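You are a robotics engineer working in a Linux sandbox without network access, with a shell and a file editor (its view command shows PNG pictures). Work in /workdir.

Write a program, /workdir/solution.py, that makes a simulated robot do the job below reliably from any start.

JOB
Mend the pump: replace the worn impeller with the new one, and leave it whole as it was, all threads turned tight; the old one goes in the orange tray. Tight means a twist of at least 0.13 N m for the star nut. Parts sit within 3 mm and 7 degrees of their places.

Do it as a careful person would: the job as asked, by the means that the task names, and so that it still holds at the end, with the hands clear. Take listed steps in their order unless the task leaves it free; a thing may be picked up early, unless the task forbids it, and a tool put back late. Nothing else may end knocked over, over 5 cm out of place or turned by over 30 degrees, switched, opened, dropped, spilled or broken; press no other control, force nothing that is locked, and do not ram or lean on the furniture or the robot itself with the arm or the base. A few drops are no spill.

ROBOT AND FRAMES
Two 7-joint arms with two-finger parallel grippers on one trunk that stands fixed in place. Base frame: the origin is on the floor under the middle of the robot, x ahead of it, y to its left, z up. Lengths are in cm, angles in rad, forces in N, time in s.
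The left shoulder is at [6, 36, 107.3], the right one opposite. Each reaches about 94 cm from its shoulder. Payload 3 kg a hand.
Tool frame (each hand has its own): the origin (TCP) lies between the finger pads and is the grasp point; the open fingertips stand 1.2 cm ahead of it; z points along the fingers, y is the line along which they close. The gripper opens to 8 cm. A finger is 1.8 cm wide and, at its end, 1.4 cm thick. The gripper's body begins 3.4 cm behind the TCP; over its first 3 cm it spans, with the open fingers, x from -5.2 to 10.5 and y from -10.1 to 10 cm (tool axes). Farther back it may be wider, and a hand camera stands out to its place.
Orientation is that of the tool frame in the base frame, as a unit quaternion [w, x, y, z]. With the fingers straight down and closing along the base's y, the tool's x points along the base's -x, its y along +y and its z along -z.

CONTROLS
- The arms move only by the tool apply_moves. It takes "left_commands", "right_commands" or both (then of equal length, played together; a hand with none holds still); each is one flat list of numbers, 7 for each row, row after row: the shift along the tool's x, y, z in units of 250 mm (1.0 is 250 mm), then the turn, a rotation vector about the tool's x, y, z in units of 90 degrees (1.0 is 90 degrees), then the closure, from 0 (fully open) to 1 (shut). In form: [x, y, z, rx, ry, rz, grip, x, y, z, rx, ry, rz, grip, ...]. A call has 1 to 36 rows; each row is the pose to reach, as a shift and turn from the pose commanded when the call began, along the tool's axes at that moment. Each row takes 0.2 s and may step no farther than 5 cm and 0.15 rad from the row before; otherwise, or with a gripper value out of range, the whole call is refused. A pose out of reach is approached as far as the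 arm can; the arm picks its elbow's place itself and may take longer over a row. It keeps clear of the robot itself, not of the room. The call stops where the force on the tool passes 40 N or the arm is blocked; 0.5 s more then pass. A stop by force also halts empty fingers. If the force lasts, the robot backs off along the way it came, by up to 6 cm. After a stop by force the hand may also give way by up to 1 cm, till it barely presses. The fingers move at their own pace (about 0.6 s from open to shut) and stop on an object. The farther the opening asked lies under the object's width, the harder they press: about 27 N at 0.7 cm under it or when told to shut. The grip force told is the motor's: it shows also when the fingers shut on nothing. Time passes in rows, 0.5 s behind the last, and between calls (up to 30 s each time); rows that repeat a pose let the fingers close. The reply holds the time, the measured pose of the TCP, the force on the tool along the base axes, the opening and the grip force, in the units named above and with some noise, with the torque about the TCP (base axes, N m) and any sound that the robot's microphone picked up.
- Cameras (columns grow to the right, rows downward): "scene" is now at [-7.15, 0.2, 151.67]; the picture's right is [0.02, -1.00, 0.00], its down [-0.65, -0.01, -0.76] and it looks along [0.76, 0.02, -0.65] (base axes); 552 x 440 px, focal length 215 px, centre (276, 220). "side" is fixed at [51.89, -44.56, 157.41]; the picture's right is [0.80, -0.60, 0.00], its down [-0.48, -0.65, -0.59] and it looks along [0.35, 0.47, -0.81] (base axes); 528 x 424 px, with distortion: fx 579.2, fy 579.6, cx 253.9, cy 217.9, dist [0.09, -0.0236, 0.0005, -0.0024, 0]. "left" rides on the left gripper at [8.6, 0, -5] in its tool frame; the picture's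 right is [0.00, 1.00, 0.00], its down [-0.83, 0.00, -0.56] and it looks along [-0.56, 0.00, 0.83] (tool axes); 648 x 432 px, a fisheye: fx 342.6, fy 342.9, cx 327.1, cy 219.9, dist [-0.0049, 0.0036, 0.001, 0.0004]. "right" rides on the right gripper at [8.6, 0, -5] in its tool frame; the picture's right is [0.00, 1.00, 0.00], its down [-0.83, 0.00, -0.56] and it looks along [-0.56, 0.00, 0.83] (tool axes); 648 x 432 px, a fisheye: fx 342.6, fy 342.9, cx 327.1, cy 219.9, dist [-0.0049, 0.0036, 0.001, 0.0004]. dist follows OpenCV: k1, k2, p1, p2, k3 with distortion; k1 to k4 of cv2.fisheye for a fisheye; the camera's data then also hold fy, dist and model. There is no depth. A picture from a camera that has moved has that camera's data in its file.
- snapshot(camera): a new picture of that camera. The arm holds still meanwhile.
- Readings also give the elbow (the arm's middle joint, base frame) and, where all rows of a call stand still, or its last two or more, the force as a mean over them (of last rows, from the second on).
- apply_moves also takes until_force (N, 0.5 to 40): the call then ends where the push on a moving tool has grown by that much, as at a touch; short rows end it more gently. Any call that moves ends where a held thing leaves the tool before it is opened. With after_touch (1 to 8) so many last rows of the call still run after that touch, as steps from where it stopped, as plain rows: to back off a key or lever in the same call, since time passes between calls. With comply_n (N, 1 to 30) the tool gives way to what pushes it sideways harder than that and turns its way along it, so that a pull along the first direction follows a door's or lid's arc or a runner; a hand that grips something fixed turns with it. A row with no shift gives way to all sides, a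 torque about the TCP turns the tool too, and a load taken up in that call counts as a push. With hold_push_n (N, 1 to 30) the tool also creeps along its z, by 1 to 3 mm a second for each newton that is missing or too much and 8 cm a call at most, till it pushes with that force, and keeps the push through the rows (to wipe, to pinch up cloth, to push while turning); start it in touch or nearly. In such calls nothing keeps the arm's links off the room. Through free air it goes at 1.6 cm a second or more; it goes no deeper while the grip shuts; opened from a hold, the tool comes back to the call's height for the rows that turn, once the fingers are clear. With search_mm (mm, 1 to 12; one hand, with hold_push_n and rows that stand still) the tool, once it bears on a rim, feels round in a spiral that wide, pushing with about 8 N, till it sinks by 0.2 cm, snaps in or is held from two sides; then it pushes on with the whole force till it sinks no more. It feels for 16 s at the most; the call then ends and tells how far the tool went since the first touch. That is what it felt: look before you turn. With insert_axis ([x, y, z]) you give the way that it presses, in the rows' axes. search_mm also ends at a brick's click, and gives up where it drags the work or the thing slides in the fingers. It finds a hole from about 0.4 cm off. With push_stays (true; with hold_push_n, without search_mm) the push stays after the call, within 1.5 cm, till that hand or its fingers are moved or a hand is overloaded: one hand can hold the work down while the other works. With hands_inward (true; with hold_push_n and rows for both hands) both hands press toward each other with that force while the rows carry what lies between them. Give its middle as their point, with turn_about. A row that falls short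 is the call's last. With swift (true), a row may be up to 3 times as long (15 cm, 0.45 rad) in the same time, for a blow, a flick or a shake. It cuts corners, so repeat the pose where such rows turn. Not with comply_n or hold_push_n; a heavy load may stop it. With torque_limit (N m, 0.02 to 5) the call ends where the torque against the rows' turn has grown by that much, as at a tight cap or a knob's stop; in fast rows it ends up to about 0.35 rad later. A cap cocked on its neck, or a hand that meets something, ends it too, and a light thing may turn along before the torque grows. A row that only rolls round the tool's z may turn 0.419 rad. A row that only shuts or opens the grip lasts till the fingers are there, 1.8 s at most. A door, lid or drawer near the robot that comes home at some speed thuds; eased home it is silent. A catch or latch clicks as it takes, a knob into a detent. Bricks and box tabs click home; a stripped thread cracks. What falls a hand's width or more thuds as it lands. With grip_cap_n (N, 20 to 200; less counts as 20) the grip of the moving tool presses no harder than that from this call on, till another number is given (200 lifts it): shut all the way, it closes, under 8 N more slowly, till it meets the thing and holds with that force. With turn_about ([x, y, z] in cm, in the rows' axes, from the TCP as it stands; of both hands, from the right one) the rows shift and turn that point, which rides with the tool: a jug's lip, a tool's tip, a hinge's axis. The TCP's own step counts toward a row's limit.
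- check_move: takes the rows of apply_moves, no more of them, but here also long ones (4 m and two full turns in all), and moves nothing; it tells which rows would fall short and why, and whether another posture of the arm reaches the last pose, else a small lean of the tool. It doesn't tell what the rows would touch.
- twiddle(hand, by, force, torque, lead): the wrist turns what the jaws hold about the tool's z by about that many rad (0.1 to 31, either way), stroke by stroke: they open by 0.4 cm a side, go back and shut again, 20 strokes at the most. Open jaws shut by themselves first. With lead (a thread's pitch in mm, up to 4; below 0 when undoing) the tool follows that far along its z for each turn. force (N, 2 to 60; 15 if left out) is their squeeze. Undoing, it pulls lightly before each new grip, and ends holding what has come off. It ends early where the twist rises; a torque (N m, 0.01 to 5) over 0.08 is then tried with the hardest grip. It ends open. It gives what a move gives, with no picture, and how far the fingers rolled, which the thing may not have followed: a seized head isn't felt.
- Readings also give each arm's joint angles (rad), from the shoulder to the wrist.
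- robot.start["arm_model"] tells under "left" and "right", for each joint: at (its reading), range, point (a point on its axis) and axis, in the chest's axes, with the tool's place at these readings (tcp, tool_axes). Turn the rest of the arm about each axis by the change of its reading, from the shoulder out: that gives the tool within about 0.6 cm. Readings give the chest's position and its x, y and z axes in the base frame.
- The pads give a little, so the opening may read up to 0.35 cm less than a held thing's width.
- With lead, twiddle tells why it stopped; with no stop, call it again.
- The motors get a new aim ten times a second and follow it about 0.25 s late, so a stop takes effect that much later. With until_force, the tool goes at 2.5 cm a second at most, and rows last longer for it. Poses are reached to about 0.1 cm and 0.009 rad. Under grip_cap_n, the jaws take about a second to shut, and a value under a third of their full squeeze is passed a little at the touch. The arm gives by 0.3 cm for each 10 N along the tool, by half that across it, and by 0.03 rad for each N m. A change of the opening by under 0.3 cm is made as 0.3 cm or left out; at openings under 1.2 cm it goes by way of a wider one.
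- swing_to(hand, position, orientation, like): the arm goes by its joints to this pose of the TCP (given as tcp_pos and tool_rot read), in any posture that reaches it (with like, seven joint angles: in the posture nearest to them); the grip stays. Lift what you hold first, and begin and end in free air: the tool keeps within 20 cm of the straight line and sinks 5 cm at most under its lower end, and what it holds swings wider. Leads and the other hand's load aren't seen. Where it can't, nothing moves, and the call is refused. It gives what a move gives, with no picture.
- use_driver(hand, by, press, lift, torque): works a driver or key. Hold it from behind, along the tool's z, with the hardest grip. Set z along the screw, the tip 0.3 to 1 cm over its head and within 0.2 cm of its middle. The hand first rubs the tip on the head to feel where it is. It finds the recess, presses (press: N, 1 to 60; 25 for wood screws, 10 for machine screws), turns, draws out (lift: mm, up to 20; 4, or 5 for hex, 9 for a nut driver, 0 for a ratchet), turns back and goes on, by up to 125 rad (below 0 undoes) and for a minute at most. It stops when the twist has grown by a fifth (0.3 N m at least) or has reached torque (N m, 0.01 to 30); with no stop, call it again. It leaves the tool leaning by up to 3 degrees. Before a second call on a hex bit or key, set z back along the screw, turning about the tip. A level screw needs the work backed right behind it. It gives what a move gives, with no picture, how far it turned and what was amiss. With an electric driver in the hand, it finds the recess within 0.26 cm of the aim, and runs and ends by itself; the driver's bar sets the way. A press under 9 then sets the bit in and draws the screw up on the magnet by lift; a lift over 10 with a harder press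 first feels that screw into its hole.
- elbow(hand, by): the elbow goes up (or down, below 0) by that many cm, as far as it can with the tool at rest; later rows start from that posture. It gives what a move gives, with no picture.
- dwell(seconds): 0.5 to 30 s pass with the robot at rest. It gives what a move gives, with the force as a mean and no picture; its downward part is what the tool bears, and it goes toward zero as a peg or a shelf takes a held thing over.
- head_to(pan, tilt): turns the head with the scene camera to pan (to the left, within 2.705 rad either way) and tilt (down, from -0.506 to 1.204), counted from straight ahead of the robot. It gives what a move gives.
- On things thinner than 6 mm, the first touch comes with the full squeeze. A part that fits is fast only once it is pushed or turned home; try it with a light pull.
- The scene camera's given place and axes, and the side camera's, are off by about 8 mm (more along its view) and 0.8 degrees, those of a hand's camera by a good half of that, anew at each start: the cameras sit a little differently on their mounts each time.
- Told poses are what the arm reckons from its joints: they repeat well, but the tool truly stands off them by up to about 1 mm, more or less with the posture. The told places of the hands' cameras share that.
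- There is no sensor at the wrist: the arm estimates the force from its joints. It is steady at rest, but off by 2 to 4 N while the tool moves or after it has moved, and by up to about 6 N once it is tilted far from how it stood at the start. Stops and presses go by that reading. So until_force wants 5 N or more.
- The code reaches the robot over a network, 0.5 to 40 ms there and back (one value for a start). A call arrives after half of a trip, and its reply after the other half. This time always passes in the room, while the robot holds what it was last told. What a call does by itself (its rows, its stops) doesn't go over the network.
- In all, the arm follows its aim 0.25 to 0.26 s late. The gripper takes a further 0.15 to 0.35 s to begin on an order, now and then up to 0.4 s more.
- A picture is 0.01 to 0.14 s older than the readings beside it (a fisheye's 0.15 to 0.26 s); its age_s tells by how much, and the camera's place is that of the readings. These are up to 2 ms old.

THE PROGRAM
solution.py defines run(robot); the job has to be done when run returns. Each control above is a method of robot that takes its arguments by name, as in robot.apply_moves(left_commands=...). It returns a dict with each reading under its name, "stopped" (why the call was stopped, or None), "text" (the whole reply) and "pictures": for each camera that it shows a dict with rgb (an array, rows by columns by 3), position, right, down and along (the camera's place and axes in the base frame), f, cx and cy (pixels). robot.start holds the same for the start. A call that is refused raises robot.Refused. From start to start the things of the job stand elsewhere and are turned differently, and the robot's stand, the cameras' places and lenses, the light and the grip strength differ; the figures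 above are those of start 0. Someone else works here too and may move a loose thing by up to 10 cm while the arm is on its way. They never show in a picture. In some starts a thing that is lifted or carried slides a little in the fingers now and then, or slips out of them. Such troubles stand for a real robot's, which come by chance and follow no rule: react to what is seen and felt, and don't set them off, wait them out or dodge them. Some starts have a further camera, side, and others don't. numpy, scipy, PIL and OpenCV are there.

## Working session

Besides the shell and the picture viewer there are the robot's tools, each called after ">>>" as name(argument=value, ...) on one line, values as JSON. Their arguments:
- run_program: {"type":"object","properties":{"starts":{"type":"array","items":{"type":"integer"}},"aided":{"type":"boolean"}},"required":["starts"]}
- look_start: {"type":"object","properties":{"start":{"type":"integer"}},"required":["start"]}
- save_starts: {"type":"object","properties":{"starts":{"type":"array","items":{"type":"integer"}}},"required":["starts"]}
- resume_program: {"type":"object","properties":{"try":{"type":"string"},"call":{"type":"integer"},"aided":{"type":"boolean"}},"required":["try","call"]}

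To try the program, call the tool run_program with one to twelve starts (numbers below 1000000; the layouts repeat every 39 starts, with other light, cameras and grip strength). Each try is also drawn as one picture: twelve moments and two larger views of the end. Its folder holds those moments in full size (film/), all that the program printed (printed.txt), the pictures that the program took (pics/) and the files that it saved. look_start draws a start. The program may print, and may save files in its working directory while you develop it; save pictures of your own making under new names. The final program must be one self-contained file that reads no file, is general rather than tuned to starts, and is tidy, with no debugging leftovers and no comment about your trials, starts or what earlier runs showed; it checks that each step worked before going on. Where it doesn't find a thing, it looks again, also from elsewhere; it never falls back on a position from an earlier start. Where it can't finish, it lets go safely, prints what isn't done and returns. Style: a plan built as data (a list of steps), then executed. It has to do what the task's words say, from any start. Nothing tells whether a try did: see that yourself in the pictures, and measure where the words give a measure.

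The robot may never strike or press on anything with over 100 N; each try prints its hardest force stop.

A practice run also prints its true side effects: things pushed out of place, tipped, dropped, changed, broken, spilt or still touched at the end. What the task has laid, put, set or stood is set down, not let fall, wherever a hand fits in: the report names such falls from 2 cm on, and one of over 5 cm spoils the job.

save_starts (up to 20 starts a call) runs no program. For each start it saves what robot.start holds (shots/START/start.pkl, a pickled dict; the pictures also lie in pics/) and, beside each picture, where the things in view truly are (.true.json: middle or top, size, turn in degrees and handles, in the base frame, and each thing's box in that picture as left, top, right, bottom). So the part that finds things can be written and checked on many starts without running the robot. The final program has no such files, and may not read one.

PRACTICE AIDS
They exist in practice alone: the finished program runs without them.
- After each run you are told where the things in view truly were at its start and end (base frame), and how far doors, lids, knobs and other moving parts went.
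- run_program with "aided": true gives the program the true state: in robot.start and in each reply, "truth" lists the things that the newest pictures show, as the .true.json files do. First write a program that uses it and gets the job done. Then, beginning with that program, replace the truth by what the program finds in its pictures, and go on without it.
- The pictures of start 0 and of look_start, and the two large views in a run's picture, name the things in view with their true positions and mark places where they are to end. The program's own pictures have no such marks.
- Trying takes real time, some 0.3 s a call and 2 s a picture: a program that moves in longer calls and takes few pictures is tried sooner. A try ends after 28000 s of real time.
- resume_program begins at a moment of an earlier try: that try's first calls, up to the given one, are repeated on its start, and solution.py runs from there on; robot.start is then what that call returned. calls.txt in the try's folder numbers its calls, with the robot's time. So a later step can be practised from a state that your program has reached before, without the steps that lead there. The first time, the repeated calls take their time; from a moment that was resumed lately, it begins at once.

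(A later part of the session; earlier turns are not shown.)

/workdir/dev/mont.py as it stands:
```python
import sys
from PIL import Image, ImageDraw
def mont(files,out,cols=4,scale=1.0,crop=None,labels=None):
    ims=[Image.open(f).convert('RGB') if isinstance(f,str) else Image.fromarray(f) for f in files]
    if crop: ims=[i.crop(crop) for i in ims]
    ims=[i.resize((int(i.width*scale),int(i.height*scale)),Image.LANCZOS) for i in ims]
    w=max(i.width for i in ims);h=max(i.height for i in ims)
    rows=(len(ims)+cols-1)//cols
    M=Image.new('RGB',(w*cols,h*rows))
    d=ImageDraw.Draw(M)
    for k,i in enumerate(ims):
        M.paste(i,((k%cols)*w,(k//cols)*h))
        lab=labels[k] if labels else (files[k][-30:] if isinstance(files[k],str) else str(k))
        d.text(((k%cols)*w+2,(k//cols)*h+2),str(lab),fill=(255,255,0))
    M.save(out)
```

>>> run_program(starts=[1,2,3,5,15,18], aided=true)

```text
start 1: the program ran to its end; ended at 434 s after 196 calls; force stops 1, the hardest at 40 N; side effects: none; picture: runs/012_start1/film.png
truly, at the start (base frame, cm): new impeller middle [67.6, -1.9, 76.1], turned 120.0 degrees; pump housing middle [76.5, 16.0, 82.0], turned -90.0 degrees; impeller keeper middle [77.0, 16.0, 82.4], turned -90.0 degrees; star nut middle [81.2, 16.0, 83.1], turned -90.0 degrees; star nut middle [74.6, 19.4, 83.1], turned -90.0 degrees; star nut middle [74.6, 12.5, 83.1], turned -90.0 degrees; pump scrap top [83.2, 3.1, 75.5], turned -97.0 degrees; drain pump motor middle [77.1, 16.0, 79.2], turned -90.0 degrees
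truly, at the end (base frame, cm): new impeller middle [67.6, -1.9, 76.1], turned 120.0 degrees; pump housing middle [77.5, 37.0, 77.4], turned -90.0 degrees; impeller keeper middle [66.1, 29.0, 75.8], turned -90.0 degrees; star nut middle [66.1, 43.0, 75.8], turned 55.0 degrees; star nut middle [65.9, 38.5, 75.8], turned 88.0 degrees; star nut middle [66.1, 34.0, 75.8], turned 153.0 degrees; worn impeller middle [74.4, 29.1, 76.1], turned -89.0 degrees; pump scrap top [83.2, 3.1, 75.5], turned -97.0 degrees; drain pump motor middle [77.1, 16.0, 79.2], turned -90.0 degrees; pump job board middle [74.5, 16.0, 75.5], turned -90.0 degrees; orange tray middle [83.2, 3.1, 76.3], turned -97.0 degrees; drain pump leaflet middle [105.6, 16.2, 87.3], turned -92.0 degrees
77.1, 16.0, 81.0] -89.0 0;   p motor [77.1, 16.0, 79.2] -90.0 0;
pull t 407.7 p [77.02, 15.95, 82.66] z [-0.004, 0.0, -1.0] F [-2.8, 2.2, 0.8] T [-0.25, -0.29, 0.05] gap 1.61 gf 38.9 stop None
[]
   rt845   housing [77.5, 37.0, 77.4] -90.0 0;    keeper [66.1, 29.0, 75.8] -90.0 0;   mpeller [77.1, 16.0, 81.3] -89.0 0;   p motor [77.1, 16.0, 79.2] -90.0 0;
pull t 408.9 p [77.0, 15.96, 82.9] z [-0.004, 0.0, -1.0] F [-2.1, 2.3, -0.5] T [-0.3, -0.25, -0.1] gap 1.61 gf 39.1 stop None
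[]
   rt847   housing [77.5, 37.0, 77.4] -90.0 0;    keeper [66.1, 29.0, 75.8] -90.0 0;   mpeller [77.0, 16.0, 81.5] -89.0 0;   p motor [77.1, 16.0, 79.2] -90.0 0;
down t 415.5 p [74.34, 29.19, 79.2] z [0.01, -0.024, -1.0] F [-0.9, 2.1, 0.8] T [-0.19, -0.27, 0.09] gap 1.61 gf 38.8 stop stopped in row 3 (left hand): the force on the tool changed by as much as was asked; the commanded pose now lies on the row's line, as far along as the tool got
[{'name': 'new impeller', 'centre': [67.6, -1.9, 76.1], 'size': [4.4, 4.4, 2.0], 'yaw': 120.0, 'tilt': 0, 'foot_top_z': [75.1, 77.1]}, {'name': 'pump housing', 'centre': [77.5, 37.0, 77.4], 'size': [8.2, 10.6, 4.7], 'yaw': -90.0, 'tilt': 0, 'foot_top_z': [75.1, 79.8]}, {'name': 'impeller keeper', 'centre': [66.1, 29.0, 75.8], 'size': [1.4, 1.4, 1.4], 'yaw': -90.0, 'tilt': 0, 'foot_top_z': [75.1, 76.5]}, {'name': 'star nut', 'centre': [66.1, 43.0, 75.8], 'size': [2.1, 2.0, 1.4], 'yaw': 55.0, 'tilt': 0, 'foot_top_z': [75.1, 76.5]}, {'name': 'star nut', 'centre': [65.9, 38.5, 75.8], 'size': [2.1, 2.0, 1.4], 'yaw': 88.0, 'tilt': 0, 'foot_top_z': [75.1, 76.5]}, {'name': 'star nut', 'centre': [66.1, 34.0, 75.8], 'size': [2.1, 2.0, 1.4], 'yaw': 153.0, 'tilt': 0, 'foot_top_z': [75.1, 76.5]}, {'name': 'worn impeller', 'centre': [74.4, 29.1, 76.1], 'size': [4.4, 4.4, 2.0], 'yaw': -89.0, 'tilt': 0, 'foot_top_z': [75.1, 77.1]}, {'name': 'pump scrap', 'top': [83.2, 3.1, 75.5], 'size': [10.4, 8.4], 'yaw': -97.0}, {'name': 'drain pump motor', 'centre': [77.1, 16.0, 79.2], 'size': [8.4, 9.8, 8.2], 'yaw': -90.0, 'tilt': 0, 'foot_top_z': [75.1, 83.3]}, {'name': 'pump job board', 'centre': [74.5, 16.0, 75.5], 'size': [66.0, 30.0, 3.1], 'yaw': -90.0, 'tilt': 0, 'foot_top_z': [74.0, 77.1]}, {'name': 'orange tray', 'centre': [83.2, 3.1, 76.3], 'size': [11.0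, 9.0, 2.5], 'yaw': -97.0, 'tilt': 0, 'foot_top_z': [75.1, 77.6]}, {'name': 'drain pump leaflet', 'centre': [105.6, 16.2, 87.3], 'size': [42.0, 19.3, 26.5], 'yaw': -92.0, 'tilt': 0, 'foot_top_z': [74.0, 100.5]}]

start 2: the program ran to its end; ended at 437 s after 198 calls; force stops 1, the hardest at 40 N; side effects: none; picture: runs/012_start2/film.png
truly, at the start (base frame, cm): new impeller middle [67.3, -1.2, 76.1], turned -179.0 degrees; pump housing middle [76.5, 11.0, 82.0], turned -90.0 degrees; star nut middle [81.2, 11.0, 83.1], turned -90.0 degrees; star nut middle [74.6, 14.4, 83.1], turned -90.0 degrees; star nut middle [74.6, 7.6, 83.1], turned -90.0 degrees; pump scrap top [81.7, -4.3, 75.5], turned -55.0 degrees; orange tray middle [81.7, -4.3, 76.3], turned -55.0 degrees; drain pump motor middle [77.1, 11.0, 79.2], turned -90.0 degrees; pump job board middle [74.5, 11.0, 75.5], turned -90.0 degrees
truly, at the end (base frame, cm): new impeller middle [67.3, -1.2, 76.1], turned -179.0 degrees; pump housing middle [77.5, 31.9, 77.4], turned -89.0 degrees; impeller keeper middle [66.1, 23.9, 75.8], turned -90.0 degrees; star nut middle [66.1, 38.0, 75.8], turned -161.0 degrees; star nut middle [65.9, 33.4, 75.8], turned 90.0 degrees; star nut middle [66.0, 28.9, 75.8], turned 146.0 degrees; worn impeller middle [74.1, 24.0, 76.1], turned -91.0 degrees; pump scrap top [81.7, -4.3, 75.5], turned -55.0 degrees; drain pump motor middle [77.1, 11.0, 79.2], turned -90.0 degrees; pump job board middle [74.5, 11.0, 75.5], turned -90.0 degrees; orange tray middle [81.7, -4.3, 76.3], turned -55.0 degrees; drain pump leaflet middle [107.1, 5.4, 87.3], turned -85.0 degrees
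.18, 0.08, 0.1] gap 1.61 gf 33.1 stop None
[]
   rt909   housing [77.5, 31.9, 77.4] -89.0 0;    keeper [66.1, 23.9, 75.8] -90.0 0;   mpeller [77.0, 10.9, 81.1] -91.0 0;   p motor [77.1, 11.0, 79.2] -90.0 0;
pull t 410.5 p [77.04, 11.02, 82.67] z [0.0, 0.0, -1.0] F [-0.6, -1.6, 0.1] T [0.19, 0.04, 0.03] gap 1.61 gf 33.1 stop None
[]
   rt911   housing [77.5, 31.9, 77.4] -89.0 0;    keeper [66.1, 23.9, 75.8] -90.0 0;   mpeller [77.0, 10.9, 81.4] -91.0 0;   p motor [77.1, 11.0, 79.2] -90.0 0;
pull t 411.6 p [77.04, 11.0, 82.98] z [0.0, 0.0, -1.0] F [-0.5, -1.0, 0.1] T [0.21, 0.04, 0.04] gap 1.61 gf 33.1 stop None
[]
   rt913   housing [77.5, 31.9, 77.4] -89.0 0;    keeper [66.1, 23.9, 75.8] -90.0 0;   mpeller [77.0, 10.9, 81.7] -91.0 0;   p motor [77.1, 11.0, 79.2] -90.0 0;
down t 418.2 p [74.12, 24.17, 79.5] z [0.0, -0.004, -1.0] F [1.0, -0.1, 1.5] T [0.23, 0.14, -0.04] gap 1.61 gf 33.3 stop stopped in row 3 (left hand): the force on the tool changed by as much as was asked; the commanded pose now lies on the row's line, as far along as the tool got
[{'name': 'new impeller', 'centre': [67.3, -1.2, 76.1], 'size': [4.4, 4.4, 2.0], 'yaw': -179.0, 'tilt': 0, 'foot_top_z': [75.1, 77.1]}, {'name': 'pump housing', 'centre': [77.5, 31.9, 77.4], 'size': [8.2, 10.6, 4.7], 'yaw': -89.0, 'tilt': 0, 'foot_top_z': [75.1, 79.8]}, {'name': 'star nut', 'centre': [66.1, 38.0, 75.8], 'size': [2.1, 2.0, 1.4], 'yaw': -161.0, 'tilt': 0, 'foot_top_z': [75.1, 76.5]}, {'name': 'star nut', 'centre': [65.9, 33.4, 75.8], 'size': [2.1, 2.0, 1.4], 'yaw': 90.0, 'tilt': 0, 'foot_top_z': [75.1, 76.5]}, {'name': 'star nut', 'centre': [66.0, 28.9, 75.8], 'size': [2.1, 2.0, 1.4], 'yaw': 146.0, 'tilt': 0, 'foot_top_z': [75.1, 76.5]}, {'name': 'worn impeller', 'centre': [74.1, 24.0, 76.1], 'size': [4.4, 4.4, 2.0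], 'yaw': -91.0, 'tilt': 0, 'foot_top_z': [75.1, 77.1]}, {'name': 'pump scrap', 'top': [81.7, -4.3, 75.5], 'size': [10.4, 8.4], 'yaw': -55.0}, {'name': 'drain pump motor', 'centre': [77.1, 11.0, 79.2], 'size': [8.4, 9.8, 8.2], 'yaw': -90.0, 'tilt': 0, 'foot_top_z': [75.1, 83.3]}, {'name': 'pump job board', 'centre': [74.5, 11.0, 75.5], 'size': [66.0, 30.0, 3.1], 'yaw': -90.0, 'tilt': 0, 'foot_top_z': [74.0, 77.1]}, {'name': 'orange tray', 'centre': [81.7, -4.3, 76.3], 'size': [11.0, 9.0, 2.5], 'yaw': -55.0, 'tilt': 0, 'foot_top_z': [75.1, 77.6]}, {'name': 'drain pump leaflet', 'centre': [107.1, 5.4, 87.3], 'size': [42.0, 19.3, 26.5], 'yaw': -85.0, 'tilt': 0, 'foot_top_z': [74.0, 100.5]}]

start 3: the program ran to its end; ended at 442 s after 198 calls; force stops 2, the hardest at 40 N; side effects: none; picture: runs/012_start3/film.png
truly, at the start (base frame, cm): new impeller middle [68.7, 10.6, 76.1], turned -138.0 degrees; pump housing middle [81.5, 11.0, 82.0], turned -90.0 degrees; impeller keeper middle [82.0, 11.0, 82.4], turned -90.0 degrees; star nut middle [86.2, 11.0, 83.1], turned -90.0 degrees; star nut middle [79.6, 14.4, 83.1], turned -90.0 degrees; star nut middle [79.6, 7.5, 83.1], turned -90.0 degrees; pump scrap top [85.8, -1.5, 75.5], turned -67.0 degrees
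truly, at the end (base frame, cm): new impeller middle [68.7, 10.6, 76.1], turned -138.0 degrees; pump housing middle [82.6, 32.1, 77.4], turned -90.0 degrees; impeller keeper middle [71.0, 24.0, 75.8], turned -90.0 degrees; star nut middle [71.0, 38.0, 75.8], turned -9.0 degrees; star nut middle [71.1, 33.6, 75.8], turned 86.0 degrees; star nut middle [71.9, 21.3, 75.8], turned 147.0 degrees; worn impeller middle [79.2, 24.1, 76.1], turned -91.0 degrees; pump scrap top [85.8, -1.5, 75.5], turned -67.0 degrees; drain pump motor middle [82.1, 11.0, 79.2], turned -90.0 degrees; pump job board middle [79.5, 11.0, 75.5], turned -90.0 degrees; orange tray middle [85.8, -1.5, 76.3], turned -67.0 degrees; drain pump leaflet middle [110.6, 2.6, 87.3], turned -90.0 degrees
 [82.05, 10.97, 82.63] z [0.004, -0.004, -1.0] F [-0.7, -0.1, 0.2] T [-0.05, -0.13, 0.04] gap 1.6 gf 42.9 stop None
['stops so far: 1, the hardest at 40 N']
   rt926   housing [82.6, 32.1, 77.4] -90.0 0;    keeper [71.0, 24.0, 75.8] -90.0 0;   mpeller [82.0, 11.0, 81.2] -91.0 0;   p motor [82.1, 11.0, 79.2] -90.0 0;
pull t 416.3 p [82.03, 10.98, 82.92] z [0.004, -0.004, -1.0] F [1.0, -0.6, -0.2] T [0.07, 0.04, 0.01] gap 1.6 gf 43.1 stop None
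['stops so far: 1, the hardest at 40 N']
   rt928   housing [82.6, 32.1, 77.4] -90.0 0;    keeper [71.0, 24.0, 75.8] -90.0 0;   mpeller [82.0, 11.0, 81.5] -91.0 0;   p motor [82.1, 11.0, 79.2] -90.0 0;
down t 422.9 p [79.16, 24.1, 79.5] z [-0.002, -0.008, -1.0] F [1.0, 0.7, 1.8] T [0.02, 0.02, 0.09] gap 1.6 gf 42.8 stop stopped in row 3 (left hand): the force on the tool changed by as much as was asked; the commanded pose now lies on the row's line, as far along as the tool got
[{'name': 'new impeller', 'centre': [68.7, 10.6, 76.1], 'size': [4.4, 4.4, 2.0], 'yaw': -138.0, 'tilt': 0, 'foot_top_z': [75.1, 77.1]}, {'name': 'pump housing', 'centre': [82.6, 32.1, 77.4], 'size': [8.2, 10.6, 4.7], 'yaw': -90.0, 'tilt': 0, 'foot_top_z': [75.1, 79.8]}, {'name': 'impeller keeper', 'centre': [71.0, 24.0, 75.8], 'size': [1.4, 1.4, 1.4], 'yaw': -90.0, 'tilt': 0, 'foot_top_z': [75.1, 76.5]}, {'name': 'star nut', 'centre': [71.0, 38.0, 75.8], 'size': [2.1, 2.0, 1.4], 'yaw': -9.0, 'tilt': 0, 'foot_top_z': [75.1, 76.5]}, {'name': 'star nut', 'centre': [71.1, 33.6, 75.8], 'size': [2.1, 2.0, 1.4], 'yaw': 86.0, 'tilt': 0, 'foot_top_z': [75.1, 76.5]}, {'name': 'star nut', 'centre': [71.9, 21.3, 75.8], 'size': [2.1, 2.0, 1.4], 'yaw': 147.0, 'tilt': 0, 'foot_top_z': [75.1, 76.5]}, {'name': 'worn impeller', 'centre': [79.2, 24.1, 76.1], 'size': [4.4, 4.4, 2.0], 'yaw': -91.0, 'tilt': 0, 'foot_top_z': [75.1, 77.1]}, {'name': 'pump scrap', 'top': [85.8, -1.5, 75.5], 'size': [10.4, 8.4], 'yaw': -67.0}, {'name': 'drain pump motor', 'centre': [82.1, 11.0, 79.2], 'size': [8.4, 9.8, 8.2], 'yaw': -90.0, 'tilt': 0, 'foot_top_z': [75.1, 83.3]}, {'name': 'pump job board', 'centre': [79.5, 11.0, 75.5], 'size': [66.0, 30.0, 3.1], 'yaw': -90.0, 'tilt': 0, 'foot_top_z': [74.0, 77.1]}, {'name': 'orange tray', 'centre':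 [85.8, -1.5, 76.3], 'size': [11.0, 9.0, 2.5], 'yaw': -67.0, 'tilt': 0, 'foot_top_z': [75.1, 77.6]}, {'name': 'drain pump leaflet', 'centre': [110.6, 2.6, 87.3], 'size': [42.0, 19.3, 26.5], 'yaw': -90.0, 'tilt': 0, 'foot_top_z': [74.0, 100.5]}]

start 5: the program crashed; ended at 342 s after 110 calls; force stops 0; side effects: pump knob0 is still touched; picture: runs/012_start5/film.png
truly, at the start (base frame, cm): new impeller middle [68.6, 12.3, 76.1], turned -88.0 degrees; pump housing middle [81.5, 21.0, 82.0], turned -90.0 degrees; star nut middle [86.2, 21.0, 83.1], turned -90.0 degrees; star nut middle [79.6, 24.4, 83.1], turned -90.0 degrees; star nut middle [79.6, 17.6, 83.1], turned -90.0 degrees; pump scrap top [87.3, 6.3, 75.5], turned -127.0 degrees
truly, at the end (base frame, cm): new impeller middle [68.6, 12.3, 76.1], turned -88.0 degrees; pump housing middle [81.4, 20.9, 82.4], turned -90.0 degrees; star nut middle [86.0, 21.0, 84.0], turned -58.0 degrees; star nut middle [70.9, 43.4, 75.8], turned 75.0 degrees; star nut middle [71.0, 39.0, 75.8], turned 146.0 degrees; pump scrap top [87.3, 6.3, 75.5], turned -127.0 degrees; drain pump motor middle [82.0, 21.0, 79.5], turned -90.0 degrees; pump job board middle [79.5, 21.0, 75.5], turned -90.0 degrees; orange tray middle [87.3, 6.3, 76.3], turned -127.0 degrees; drain pump leaflet middle [108.7, 21.1, 87.3], turned -95.0 degrees
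at t 14.2 p [79.62, 17.48, 83.9] z [0.004, -0.006, -1.0] F [0.8, 2.2, -0.3] T [-0.15, -0.06, 0.05] gap 2.45 gf 0.0 stop None
[-0.124, 1.049, 0.586, 1.173, -0.572, 1.082, -2.522]
pull t 109.7 p [79.64, 17.45, 85.33] z [-0.004, -0.002, -1.0] F [-0.2, -0.4, -1.4] T [0.18, -0.11, 0.06] gap 1.96 gf 25.8 stop None
down t 119.0 p [70.99, 39.03, 76.59] z [0.0, -0.002, -1.0] F [0.7, 0.2, 1.1] T [0.02, -0.08, 0.22] gap 1.96 gf 25.1 stop stopped in row 5 (left hand): the force on the tool changed by as much as was asked; the commanded pose now lies on the row's line, as far along as the tool got
at t 127.5 p [79.62, 24.43, 83.86] z [0.001, -0.004, -1.0] F [0.7, 2.2, 0.9] T [-0.24, -0.12, 0.29] gap 2.45 gf 0.0 stop None
[-0.131, 0.941, 0.408, 1.292, -0.394, 0.991, -1.449]
pull t 223.8 p [79.62, 24.49, 85.33] z [-0.002, -0.007, -1.0] F [-1.0, 0.0, -2.1] T [0.0, -0.19, 0.11] gap 1.96 gf 24.9 stop None
down t 231.0 p [70.96, 43.47, 76.53] z [-0.004, -0.0, -1.0] F [0.5, 1.7, 0.0] T [0.07, 0.05, 0.11] gap 1.96 gf 24.8 stop stopped in row 5 (left hand): the force on the tool changed by as much as was asked; the commanded pose now lies on the row's line, as far along as the tool got
at t 238.7 p [86.23, 20.89, 84.09] z [0.202, -0.314, -0.928] F [1.5, 1.4, 0.5] T [0.02, 0.08, 0.11] gap 2.45 gf 0.1 stop None
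[-0.143, 1.096, 0.457, 1.117, -0.127, 0.75, -0.885]
pull t 342.4 p [86.08, 21.01, 85.0] z [0.199, -0.315, -0.928] F [-1.6, 1.6, -10.8] T [0.11, -0.12, 0.03] gap 1.96 gf 25.1 stop None
Traceback (most recent call last):
  File "solution.py", line 107, in run
    L.jaw(0); snap('nut%d held'%k); L.go(L.p+[0,0,1],step=0.5); L.say('pull'); snap('nut%d up'%k); assert L.get('force')[2]>-4
                                                                                                          ^^^^^^^^^^^^^^^^^^^^
AssertionError

start 15: the program ran to its end; ended at 428 s after 196 calls; force stops 1, the hardest at 40 N; side effects: none; picture: runs/012_start15/film.png
truly, at the start (base frame, cm): new impeller middle [66.6, 5.1, 76.1], turned -13.0 degrees; pump housing middle [76.5, 16.0, 82.0], turned -90.0 degrees; impeller keeper middle [77.0, 16.0, 82.4], turned -90.0 degrees; star nut middle [81.2, 16.0, 83.1], turned -90.0 degrees; star nut middle [74.6, 19.4, 83.1], turned -90.0 degrees; star nut middle [74.6, 12.6, 83.1], turned -90.0 degrees; pump scrap top [80.6, 1.1, 75.5], turned 97.0 degrees; orange tray middle [80.6, 1.1, 76.3], turned 97.0 degrees; drain pump motor middle [77.1, 16.0, 79.2], turned -90.0 degrees; pump job board middle [74.5, 16.0, 75.5], turned -90.0 degrees
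truly, at the end (base frame, cm): new impeller middle [66.6, 5.0, 76.1], turned -13.0 degrees; pump housing middle [77.5, 36.9, 77.4], turned -90.0 degrees; impeller keeper middle [66.1, 28.9, 75.8], turned -90.0 degrees; star nut middle [66.0, 42.8, 75.8], turned 27.0 degrees; star nut middle [65.9, 38.4, 75.8], turned 73.0 degrees; star nut middle [65.8, 33.9, 75.8], turned 151.0 degrees; worn impeller middle [74.1, 29.0, 76.1], turned -88.0 degrees; pump scrap top [80.6, 1.0, 75.5], turned 97.0 degrees; drain pump motor middle [77.1, 15.9, 79.2], turned -90.0 degrees; pump job board middle [74.5, 15.9, 75.5], turned -90.0 degrees; orange tray middle [80.6, 1.0, 76.3], turned 97.0 degrees; drain pump leaflet middle [103.9, 9.3, 87.3], turned -84.0 degrees
.0, 81.0] -87.0 0;   p motor [77.1, 16.0, 79.2] -90.0 0;
pull t 402.2 p [77.05, 15.97, 82.63] z [-0.006, 0.004, -1.0] F [-1.0, 0.0, -1.3] T [-0.12, -0.2, -0.03] gap 1.61 gf 25.7 stop None
[]
   rt806   housing [77.5, 37.1, 77.4] -90.0 0;    keeper [66.1, 29.0, 75.8] -90.0 0;   mpeller [77.0, 16.0, 81.3] -87.0 0;   p motor [77.1, 16.0, 79.2] -90.0 0;
pull t 403.3 p [77.02, 15.99, 82.9] z [-0.006, 0.004, -1.0] F [-1.5, 0.2, -0.9] T [-0.12, -0.23, -0.09] gap 1.61 gf 26.0 stop None
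[]
   rt808   housing [77.5, 37.1, 77.4] -90.0 0;    keeper [66.1, 29.0, 75.8] -90.0 0;   mpeller [77.0, 16.0, 81.5] -87.0 0;   p motor [77.1, 16.0, 79.2] -90.0 0;
down t 409.7 p [74.09, 29.1, 79.51] z [-0.006, -0.004, -1.0] F [-1.5, 3.0, -0.3] T [-0.21, -0.19, -0.09] gap 1.61 gf 26.1 stop stopped in row 3 (left hand): the force on the tool changed by as much as was asked; the commanded pose now lies on the row's line, as far along as the tool got
[{'name': 'new impeller', 'centre': [66.6, 5.0, 76.1], 'size': [4.4, 4.4, 2.0], 'yaw': -13.0, 'tilt': 0, 'foot_top_z': [75.1, 77.1]}, {'name': 'pump housing', 'centre': [77.5, 36.9, 77.4], 'size': [8.2, 10.6, 4.7], 'yaw': -90.0, 'tilt': 0, 'foot_top_z': [75.1, 79.8]}, {'name': 'impeller keeper', 'centre': [66.1, 28.9, 75.8], 'size': [1.4, 1.4, 1.4], 'yaw': -90.0, 'tilt': 0, 'foot_top_z': [75.1, 76.5]}, {'name': 'star nut', 'centre': [66.0, 42.8, 75.8], 'size': [2.1, 2.0, 1.4], 'yaw': 27.0, 'tilt': 0, 'foot_top_z': [75.1, 76.5]}, {'name': 'star nut', 'centre': [65.9, 38.4, 75.8], 'size': [2.1, 2.0, 1.4], 'yaw': 73.0, 'tilt': 0, 'foot_top_z': [75.1, 76.5]}, {'name': 'star nut', 'centre': [65.8, 33.9, 75.8], 'size': [2.1, 2.0, 1.4], 'yaw': 151.0, 'tilt': 0, 'foot_top_z': [75.1, 76.5]}, {'name': 'worn impeller', 'centre': [74.1, 29.0, 76.1], 'size': [4.4, 4.4, 2.0], 'yaw': -88.0, 'tilt': 0, 'foot_top_z': [75.1, 77.1]}, {'name': 'pump scrap', 'top': [80.6, 1.0, 75.5], 'size': [10.4, 8.4], 'yaw': 97.0}, {'name': 'drain pump motor', 'centre': [77.1, 15.9, 79.2], 'size': [8.4, 9.8, 8.2], 'yaw': -90.0, 'tilt': 0, 'foot_top_z': [75.1, 83.3]}, {'name': 'pump job board', 'centre': [74.5, 15.9, 75.5], 'size': [66.0, 30.0, 3.1], 'yaw': -90.0, 'tilt': 0, 'foot_top_z': [74.0, 77.1]}, {'name': 'orange tray', 'centre': [80.6, 1.0, 76.3], 'size':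 [11.0, 9.0, 2.5], 'yaw': 97.0, 'tilt': 0, 'foot_top_z': [75.1, 77.6]}, {'name': 'drain pump leaflet', 'centre': [103.9, 9.3, 87.3], 'size': [42.0, 19.3, 26.5], 'yaw': -84.0, 'tilt': 0, 'foot_top_z': [74.0, 100.5]}]

start 18: the program ran to its end; ended at 440 s after 198 calls; force stops 1, the hardest at 40 N; side effects: none; picture: runs/012_start18/film.png
truly, at the start (base frame, cm): new impeller middle [71.6, -18.8, 76.1], turned -134.0 degrees; pump housing middle [76.5, 1.0, 82.0], turned -90.0 degrees; star nut middle [81.2, 1.0, 83.1], turned -90.0 degrees; star nut middle [74.6, 4.4, 83.1], turned -90.0 degrees; star nut middle [74.6, -2.5, 83.1], turned -90.0 degrees; pump scrap top [83.0, -14.0, 75.5], turned 132.0 degrees; drain pump motor middle [77.1, 1.0, 79.2], turned -90.0 degrees; pump job board middle [74.5, 1.0, 75.5], turned -90.0 degrees; orange tray middle [83.0, -14.0, 76.3], turned 132.0 degrees
truly, at the end (base frame, cm): new impeller middle [71.6, -18.8, 76.1], turned -134.0 degrees; pump housing middle [77.5, 22.0, 77.4], turned -90.0 degrees; impeller keeper middle [66.0, 14.0, 75.8], turned -89.0 degrees; star nut middle [65.9, 28.1, 75.8], turned -120.0 degrees; star nut middle [66.0, 23.5, 75.8], turned 95.0 degrees; star nut middle [66.0, 19.0, 75.8], turned 164.0 degrees; worn impeller middle [74.6, 14.1, 76.1], turned -90.0 degrees; pump scrap top [83.0, -14.0, 75.5], turned 132.0 degrees; drain pump motor middle [77.1, 1.0, 79.2], turned -89.0 degrees; pump job board middle [74.5, 1.0, 75.5], turned -90.0 degrees; orange tray middle [83.0, -14.0, 76.3], turned 132.0 degrees; drain pump leaflet middle [104.8, -0.3, 87.3], turned -85.0 degrees
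07, -0.01] gap 1.59 gf 33.8 stop None
[]
   rt928   housing [77.5, 22.0, 77.4] -90.0 0;    keeper [66.0, 14.0, 75.8] -89.0 0;   mpeller [77.0, 1.0, 81.0] -90.0 0;   p motor [77.1, 1.0, 79.2] -90.0 0;
pull t 411.8 p [77.02, 1.0, 82.63] z [0.0, 0.0, -1.0] F [-0.5, -0.9, -0.6] T [0.18, -0.14, -0.07] gap 1.59 gf 34.2 stop None
[]
   rt931   housing [77.5, 22.0, 77.4] -90.0 0;    keeper [66.0, 14.0, 75.8] -89.0 0;   mpeller [77.0, 1.0, 81.3] -90.0 0;   p motor [77.1, 1.0, 79.2] -90.0 0;
pull t 412.9 p [77.03, 0.99, 82.86] z [0.0, 0.0, -1.0] F [-0.9, -1.1, -0.6] T [0.16, -0.01, -0.03] gap 1.59 gf 33.5 stop None
[]
   rt932   housing [77.5, 22.0, 77.4] -90.0 0;    keeper [66.0, 14.0, 75.8] -89.0 0;   mpeller [77.0, 1.0, 81.5] -90.0 0;   p motor [77.1, 1.0, 79.2] -90.0 0;
down t 419.5 p [74.52, 14.21, 79.05] z [0.014, -0.034, -0.999] F [-0.7, 0.6, 0.9] T [0.05, -0.25, 0.04] gap 1.59 gf 34.0 stop stopped in row 3 (left hand): the force on the tool changed by as much as was asked; the commanded pose now lies on the row's line, as far along as the tool got
[{'name': 'new impeller', 'centre': [71.6, -18.8, 76.1], 'size': [4.4, 4.4, 2.0], 'yaw': -134.0, 'tilt': 0, 'foot_top_z': [75.1, 77.1]}, {'name': 'pump housing', 'centre': [77.5, 22.0, 77.4], 'size': [8.2, 10.6, 4.7], 'yaw': -90.0, 'tilt': 0, 'foot_top_z': [75.1, 79.8]}, {'name': 'star nut', 'centre': [65.9, 28.1, 75.8], 'size': [2.1, 2.0, 1.4], 'yaw': -120.0, 'tilt': 0, 'foot_top_z': [75.1, 76.5]}, {'name': 'star nut', 'centre': [66.0, 23.5, 75.8], 'size': [2.1, 2.0, 1.4], 'yaw': 95.0, 'tilt': 0, 'foot_top_z': [75.1, 76.5]}, {'name': 'star nut', 'centre': [66.0, 19.0, 75.8], 'size': [2.1, 2.0, 1.4], 'yaw': 164.0, 'tilt': 0, 'foot_top_z': [75.1, 76.5]}, {'name': 'worn impeller', 'centre': [74.6, 14.1, 76.1], 'size': [4.4, 4.4, 2.0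], 'yaw': -90.0, 'tilt': 0, 'foot_top_z': [75.1, 77.1]}, {'name': 'pump scrap', 'top': [83.0, -14.0, 75.5], 'size': [10.4, 8.4], 'yaw': 132.0}, {'name': 'drain pump motor', 'centre': [77.1, 1.0, 79.2], 'size': [8.4, 9.8, 8.2], 'yaw': -89.0, 'tilt': 0, 'foot_top_z': [75.1, 83.3]}, {'name': 'pump job board', 'centre': [74.5, 1.0, 75.5], 'size': [66.0, 30.0, 3.1], 'yaw': -90.0, 'tilt': 0, 'foot_top_z': [74.0, 77.1]}, {'name': 'orange tray', 'centre': [83.0, -14.0, 76.3], 'size': [11.0, 9.0, 2.5], 'yaw': 132.0, 'tilt': 0, 'foot_top_z': [75.1, 77.6]}, {'name': 'drain pump leaflet', 'centre': [104.8, -0.3, 87.3], 'size': [42.0, 19.3, 26.5], 'yaw': -85.0, 'tilt': 0, 'foot_top_z': [74.0, 100.5]}]
```

```bash
cd /workdir; grep -v "^\[{" runs/012_start3/printed.txt | sed 's/stop stopped in row/STOP/; s/(left hand): the force on the tool//; s/the commanded pose now.*//; s/z \[[^]]*\]//; s/housing \[[^]]*\] -9.\.0 0;//' | grep -v '^\[\]$' | cut -c1-170 | sed -n 1,38p; for s in 1 2 15 18; do grep -h "pull" runs/012_start$s/printed.txt | sed -n 4,7p | sed 's/.*F \[//; s/\].*//' | tr '\n' '|'; echo; done
```

```text
at t 15.0 p [79.65, 7.5, 83.85]  F [-0.3, -0.2, 2.1] T [0.18, 0.01, -0.03] gap 2.46 gf 0.2 stop None
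[0.098, 1.175, 0.548, 0.901, -0.541, 1.182, -2.461]
pull t 110.7 p [79.51, 7.46, 85.34]  F [-0.2, 0.0, -0.3] T [0.14, 0.01, 0.07] gap 2.04 gf 42.3 stop None
down t 120.0 p [71.01, 28.98, 76.59]  F [-0.5, -0.4, 1.2] T [0.13, 0.06, 0.03] gap 1.95 gf 42.7 STOP 4  changed by as much as was asked; 
at t 129.1 p [79.64, 14.37, 83.91]  F [1.1, -0.4, 0.7] T [0.21, 0.16, 0.04] gap 2.45 gf 0.0 stop None
[0.045, 1.021, 0.38, 1.131, -0.367, 1.051, -1.354]
pull t 222.8 p [79.63, 14.49, 85.36]  F [0.1, -1.1, 1.0] T [0.12, -0.04, 0.04] gap 1.99 gf 42.7 stop None
down t 230.3 p [71.05, 33.52, 76.57]  F [0.0, -0.3, 1.9] T [0.18, 0.05, 0.05] gap 1.99 gf 43.3 STOP 4  changed by as much as was asked; 
at t 238.0 p [86.21, 11.04, 84.22]  F [-0.1, -1.2, 5.2] T [0.24, 0.22, 0.15] gap 2.51 gf 0.1 stop None
[0.075, 1.18, 0.356, 0.923, -0.065, 0.798, -0.787]
pull t 339.6 p [86.19, 10.99, 85.51]  F [0.0, 0.6, -0.4] T [0.08, 0.05, 0.03] gap 1.97 gf 43.1 stop None
down t 346.0 p [71.03, 37.96, 76.65]  F [-1.2, -0.3, 2.2] T [0.14, -0.04, 0.15] gap 1.97 gf 43.2 STOP 5  changed by as much as was asked; 
at t 354.2 p [81.97, 11.02, 83.75]  F [-0.1, -0.5, 0.8] T [0.09, 0.11, 0.16] gap 3.98 gf 0.2 stop None
grip t 355.3 p [81.96, 11.02, 83.75]  F [-0.1, -0.8, 0.7] T [0.11, 0.11, 0.16] gap 2.95 gf 42.9 stop None
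   rt801       keeper [82.0, 11.0, 82.4] -90.0 0;   p motor [82.1, 11.0, 79.2] -90.0 0;
up1 t 356.8 p [81.98, 11.0, 84.81]  F [0.6, -1.3, 1.5] T [0.22, 0.07, 0.11] gap 2.95 gf 42.9 stop None
   rt804       keeper [82.0, 11.0, 82.4] -90.0 0;   p motor [82.1, 11.0, 79.2] -90.0 0;
up5 t 358.9 p [82.01, 10.97, 88.85]  F [0.6, 0.4, -1.0] T [-0.13, 0.12, 0.02] gap 2.95 gf 42.8 stop None
   rt811       keeper [82.0, 11.0, 82.4] -90.0 0;   mpeller [82.0, 11.0, 80.7] -91.0 0;   p motor [82.1, 11.0, 79.2] -90.0 0;
down t 364.5 p [83.02, 32.05, 79.16]  F [0.5, -0.8, 1.3] T [0.17, -0.02, 0.15] gap 2.95 gf 42.8 STOP 5  changed by as much as was asked; 
grip t 387.4 p [82.05, 10.97, 83.16]  F [0.5, -0.5, 2.1] T [-0.02, 0.02, 0.18] gap 1.3 gf 42.5 stop None
pull t 388.6 p [82.05, 10.98, 83.16]  F [1.4, -0.5, -2.5] T [-0.02, 0.01, 0.18] gap 1.3 gf 43.0 stop None
   rt866       keeper [82.0, 11.0, 82.4] -90.0 0;   mpeller [82.0, 11.0, 80.7] -91.0 0;   p motor [82.1, 11.0, 79.2] -90.0 0;
pull t 389.8 p [82.02, 10.93, 83.64]  F [0.4, -0.1, 0.7] T [0.06, 0.11, 0.09] gap 1.3 gf 43.1 stop None
['heard: pop']
   rt869       keeper [82.0, 11.0, 82.9] -90.0 0;   mpeller [82.0, 11.0, 80.7] -91.0 0;   p motor [82.1, 11.0, 79.2] -90.0 0;
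pull t 390.9 p [82.01, 10.94, 83.87]  F [0.5, 0.3, -0.2] T [0.03, 0.1, 0.13] gap 1.3 gf 42.6 stop None
   rt872       keeper [82.0, 10.9, 83.1] -90.0 0;   mpeller [82.0, 11.0, 80.7] -91.0 0;   p motor [82.1, 11.0, 79.2] -90.0 0;
pull t 392.0 p [82.04, 10.91, 84.23]  F [-0.3, -0.2, 0.4] T [0.09, -0.04, 0.15] gap 1.3 gf 43.2 stop None
   rt873       keeper [82.0, 10.9, 83.5] -90.0 0;   mpeller [82.0, 11.0, 80.7] -91.0 0;   p motor [82.1, 11.0, 79.2] -90.0 0;
down t 398.8 p [71.05, 24.0, 77.74]  F [-0.2, 0.4, 1.0] T [0.07, 0.09, 0.23] gap 1.3 gf 43.1 STOP 3  changed by as much as was asked; 
grip t 411.5 p [82.06, 10.96, 82.12]  F [-0.6, -0.3, 4.3] T [-0.07, 0.05, 0.05] gap 1.6 gf 42.6 stop None
pull t 412.8 p [82.05, 10.96, 82.12]  F [0.6, -0.2, 1.7] T [-0.02, 0.06, 0.07] gap 1.6 gf 43.0 stop None
['stops so far: 1, the hardest at 40 N']
   rt921       keeper [71.0, 24.0, 75.8] -90.0 0;   mpeller [82.1, 11.0, 80.7] -91.0 0;   p motor [82.1, 11.0, 79.2] -90.0 0;
pull t 414.0 p [82.05, 10.98, 82.44]  F [-0.6, -0.8, 0.3] T [0.04, -0.09, 0.09] gap 1.6 gf 42.5 stop None
['stops so far: 1, the hardest at 40 N']
   rt924       keeper [71.0, 24.0, 75.8] -90.0 0;   mpeller [82.0, 11.0, 81.0] -91.0 0;   p motor [82.1, 11.0, 79.2] -90.0 0;
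-0.5, -0.9, -3.1|-1.1, -0.7, 0.6|-1.9, -1.1, -0.7|-1.2, -0.8, -1.1|
1.1, 0.6, -2.3|0.4, -0.2, 0.1|0.2, -1.7, 0.1|0.9, -1.3, -0.4|
-1.4, 0.1, 0.1|-0.2, 0.1, -1.8|-0.5, 0.2, -1.1|-1.1, 0.0, -1.9|
-2.7, -1.7, 3.8|-0.1, -2.2, -0.3|-0.3, -2.2, -0.6|-0.4, -2.2, -1.4|
```

```bash
cd /workdir; cat > dev/recs.py <<'E'
import pickle,sys
sys.path.insert(0,'/workdir/dev')
from mont import mont
def load(run): return {r['tag']:r for r in pickle.load(open(f'/workdir/runs/{run}/rec.pkl','rb'))}
def show(run,tags,out='/workdir/dev/v.png',cols=3,scale=1.0,crop=None):
    R=load(run); mont([R[t]['pic']['rgb'] for t in tags],out,cols,scale,crop,labels=tags)
E
python3 -c "
import sys; sys.path.insert(0,'dev')
from recs import *
print(list(load('012_start2')))
show('012_start2',['open0','no keeper','no keeper top','bare0','bare-80','bare top'],scale=2,crop=(165,60,485,400))
"
```

```text
['over', 'y30', 'y-70', 'y-170', 'nut0 above', 'nut0 at', 'nut0 held', 'nut0 up', 'nut0 down', 'nut0 parked', 'nut1 above', 'nut1 at', 'nut1 held', 'nut1 up', 'nut1 down', 'nut1 parked', 'nut2 above', 'nut2 at', 'nut2 held', 'nut2 up', 'nut2 down', 'nut2 parked', 'no nuts', 'housing held', 'housing up', 'housing down', 'housing parked', 'open0', 'open-80', 'open-160', 'keeper held', 'keeper up', 'keeper down', 'keeper parked', 'no keeper', 'no keeper top', 'worn held', 'worn up', 'worn down', 'worn parked', 'bare0', 'bare-80', 'bare-160', 'bare top']
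```

View /workdir/dev/v.png

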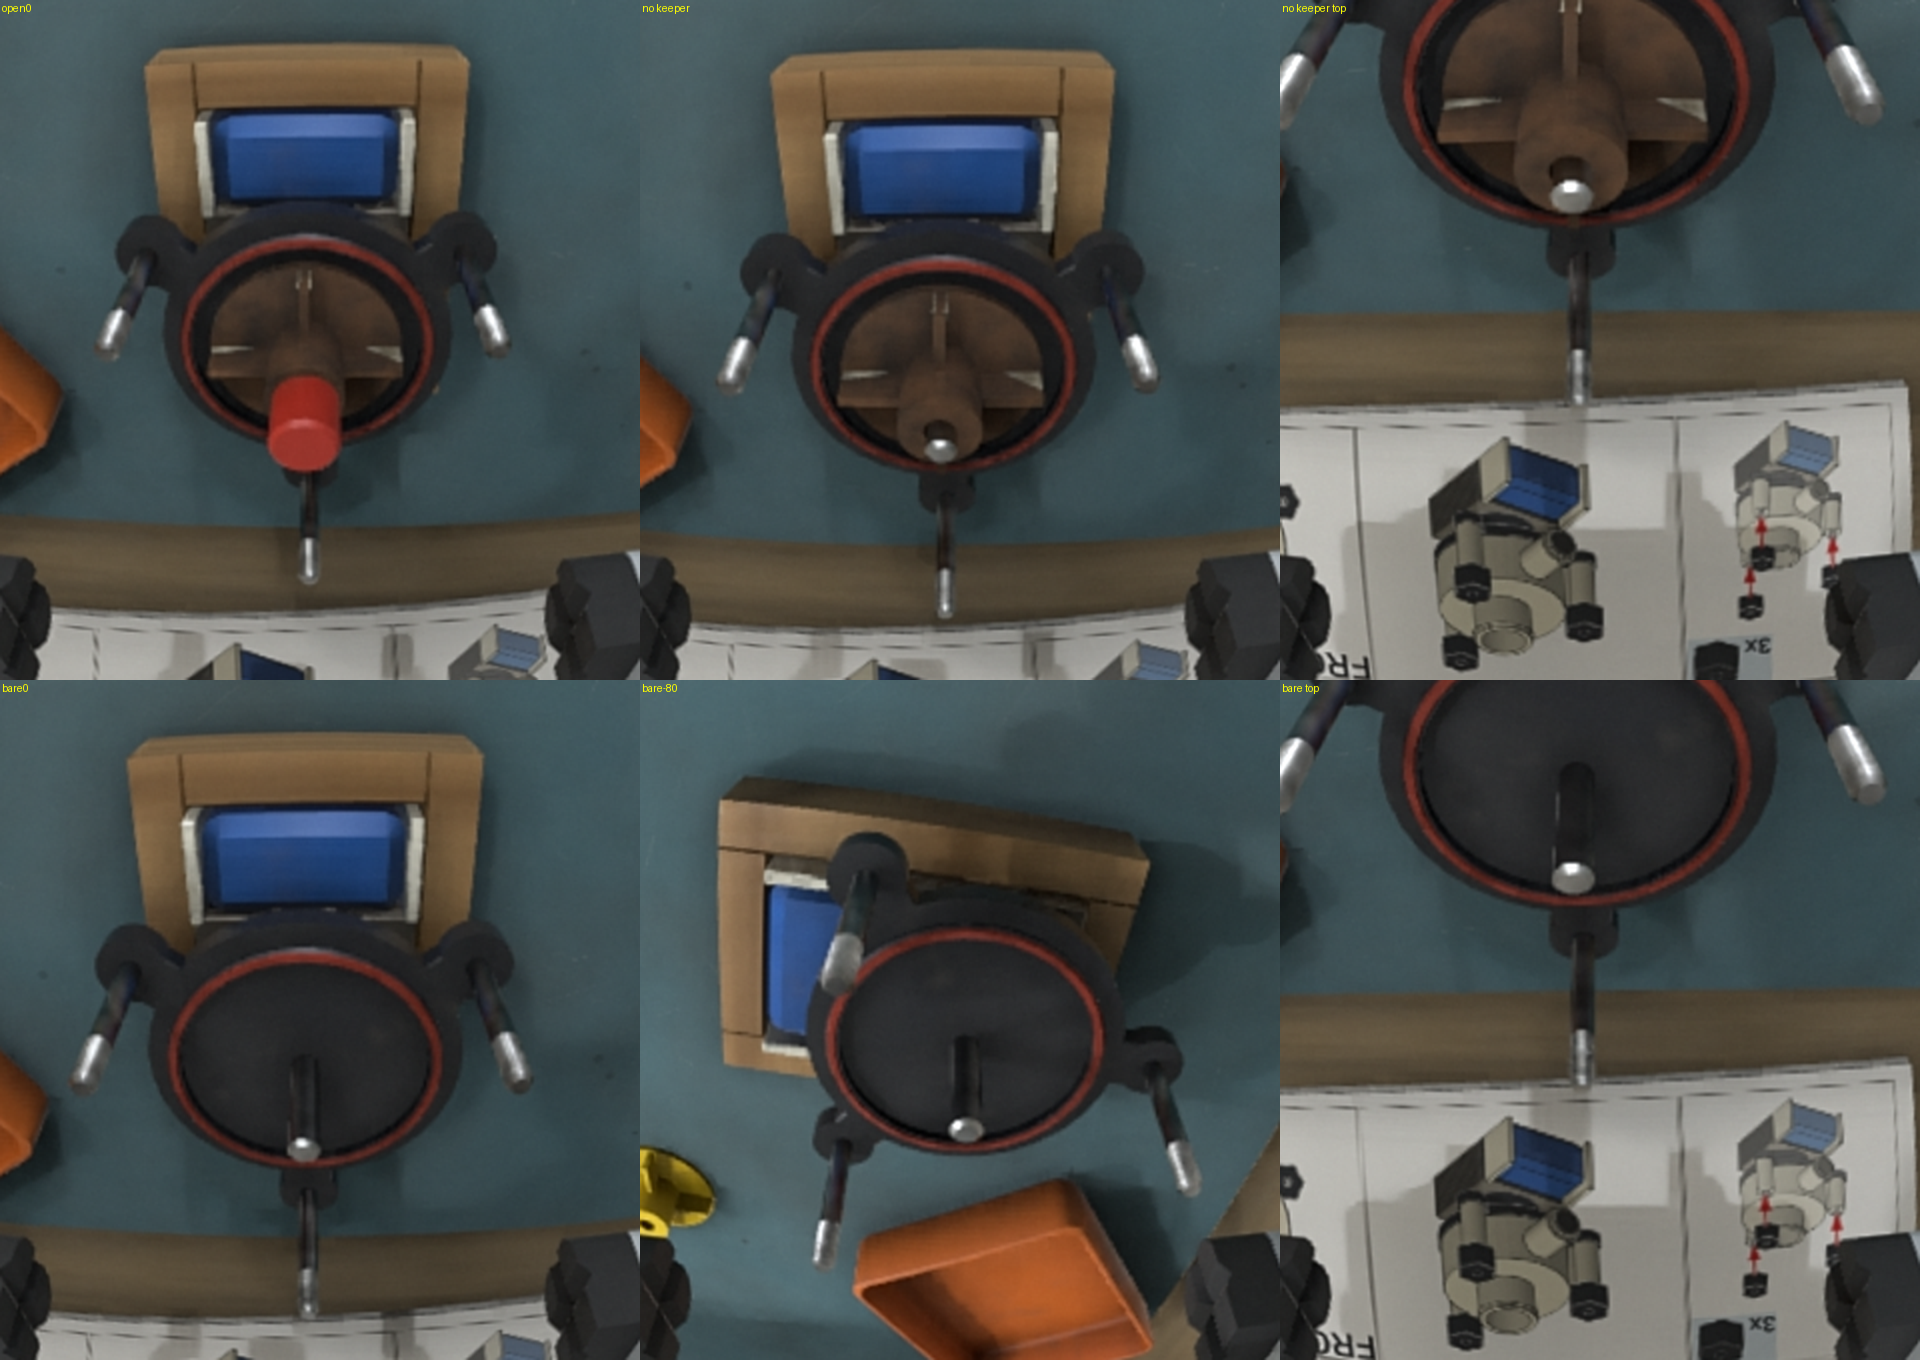

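```bash
cd /workdir; for s in 1 2 15 18; do grep -h "^down" runs/012_start$s/printed.txt | tail -2| cut -c1-140; done; python3 -c "
import sys; sys.path.insert(0,'dev')
from recs import *
show('012_start2',['keeper up','keeper down','worn held','worn down','housing up','housing down'],scale=0.98)
"
```

```text
down t 392.2 p [66.03, 28.98, 76.57] z [-0.006, -0.002, -1.0] F [-1.4, 0.6, 2.0] T [-0.18, -0.09, -0.03] gap 1.3 gf 38.1 stop stopped in row
down t 415.5 p [74.34, 29.19, 79.2] z [0.01, -0.024, -1.0] F [-0.9, 2.1, 0.8] T [-0.19, -0.27, 0.09] gap 1.61 gf 38.8 stop stopped in row 3 
down t 395.6 p [66.01, 24.02, 76.55] z [-0.0, -0.002, -1.0] F [1.0, -0.7, 3.0] T [0.17, 0.11, 0.05] gap 1.3 gf 32.5 stop stopped in row 5 (l
down t 418.2 p [74.12, 24.17, 79.5] z [0.0, -0.004, -1.0] F [1.0, -0.1, 1.5] T [0.23, 0.14, -0.04] gap 1.61 gf 33.3 stop stopped in row 3 (l
down t 386.9 p [66.07, 29.0, 76.5] z [0.002, 0.002, -1.0] F [-0.4, -0.7, -0.2] T [0.0, -0.09, 0.04] gap 1.31 gf 25.9 stop stopped in row 5 (
down t 409.7 p [74.09, 29.1, 79.51] z [-0.006, -0.004, -1.0] F [-1.5, 3.0, -0.3] T [-0.21, -0.19, -0.09] gap 1.61 gf 26.1 stop stopped in ro
down t 396.2 p [65.92, 13.99, 76.51] z [0.002, 0.002, -1.0] F [-1.1, -1.9, 0.3] T [0.1, -0.22, 0.02] gap 1.31 gf 34.5 stop stopped in row 5 
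down t 419.5 p [74.52, 14.21, 79.05] z [0.014, -0.034, -0.999] F [-0.7, 0.6, 0.9] T [0.05, -0.25, 0.04] gap 1.59 gf 34.0 stop stopped in row
```

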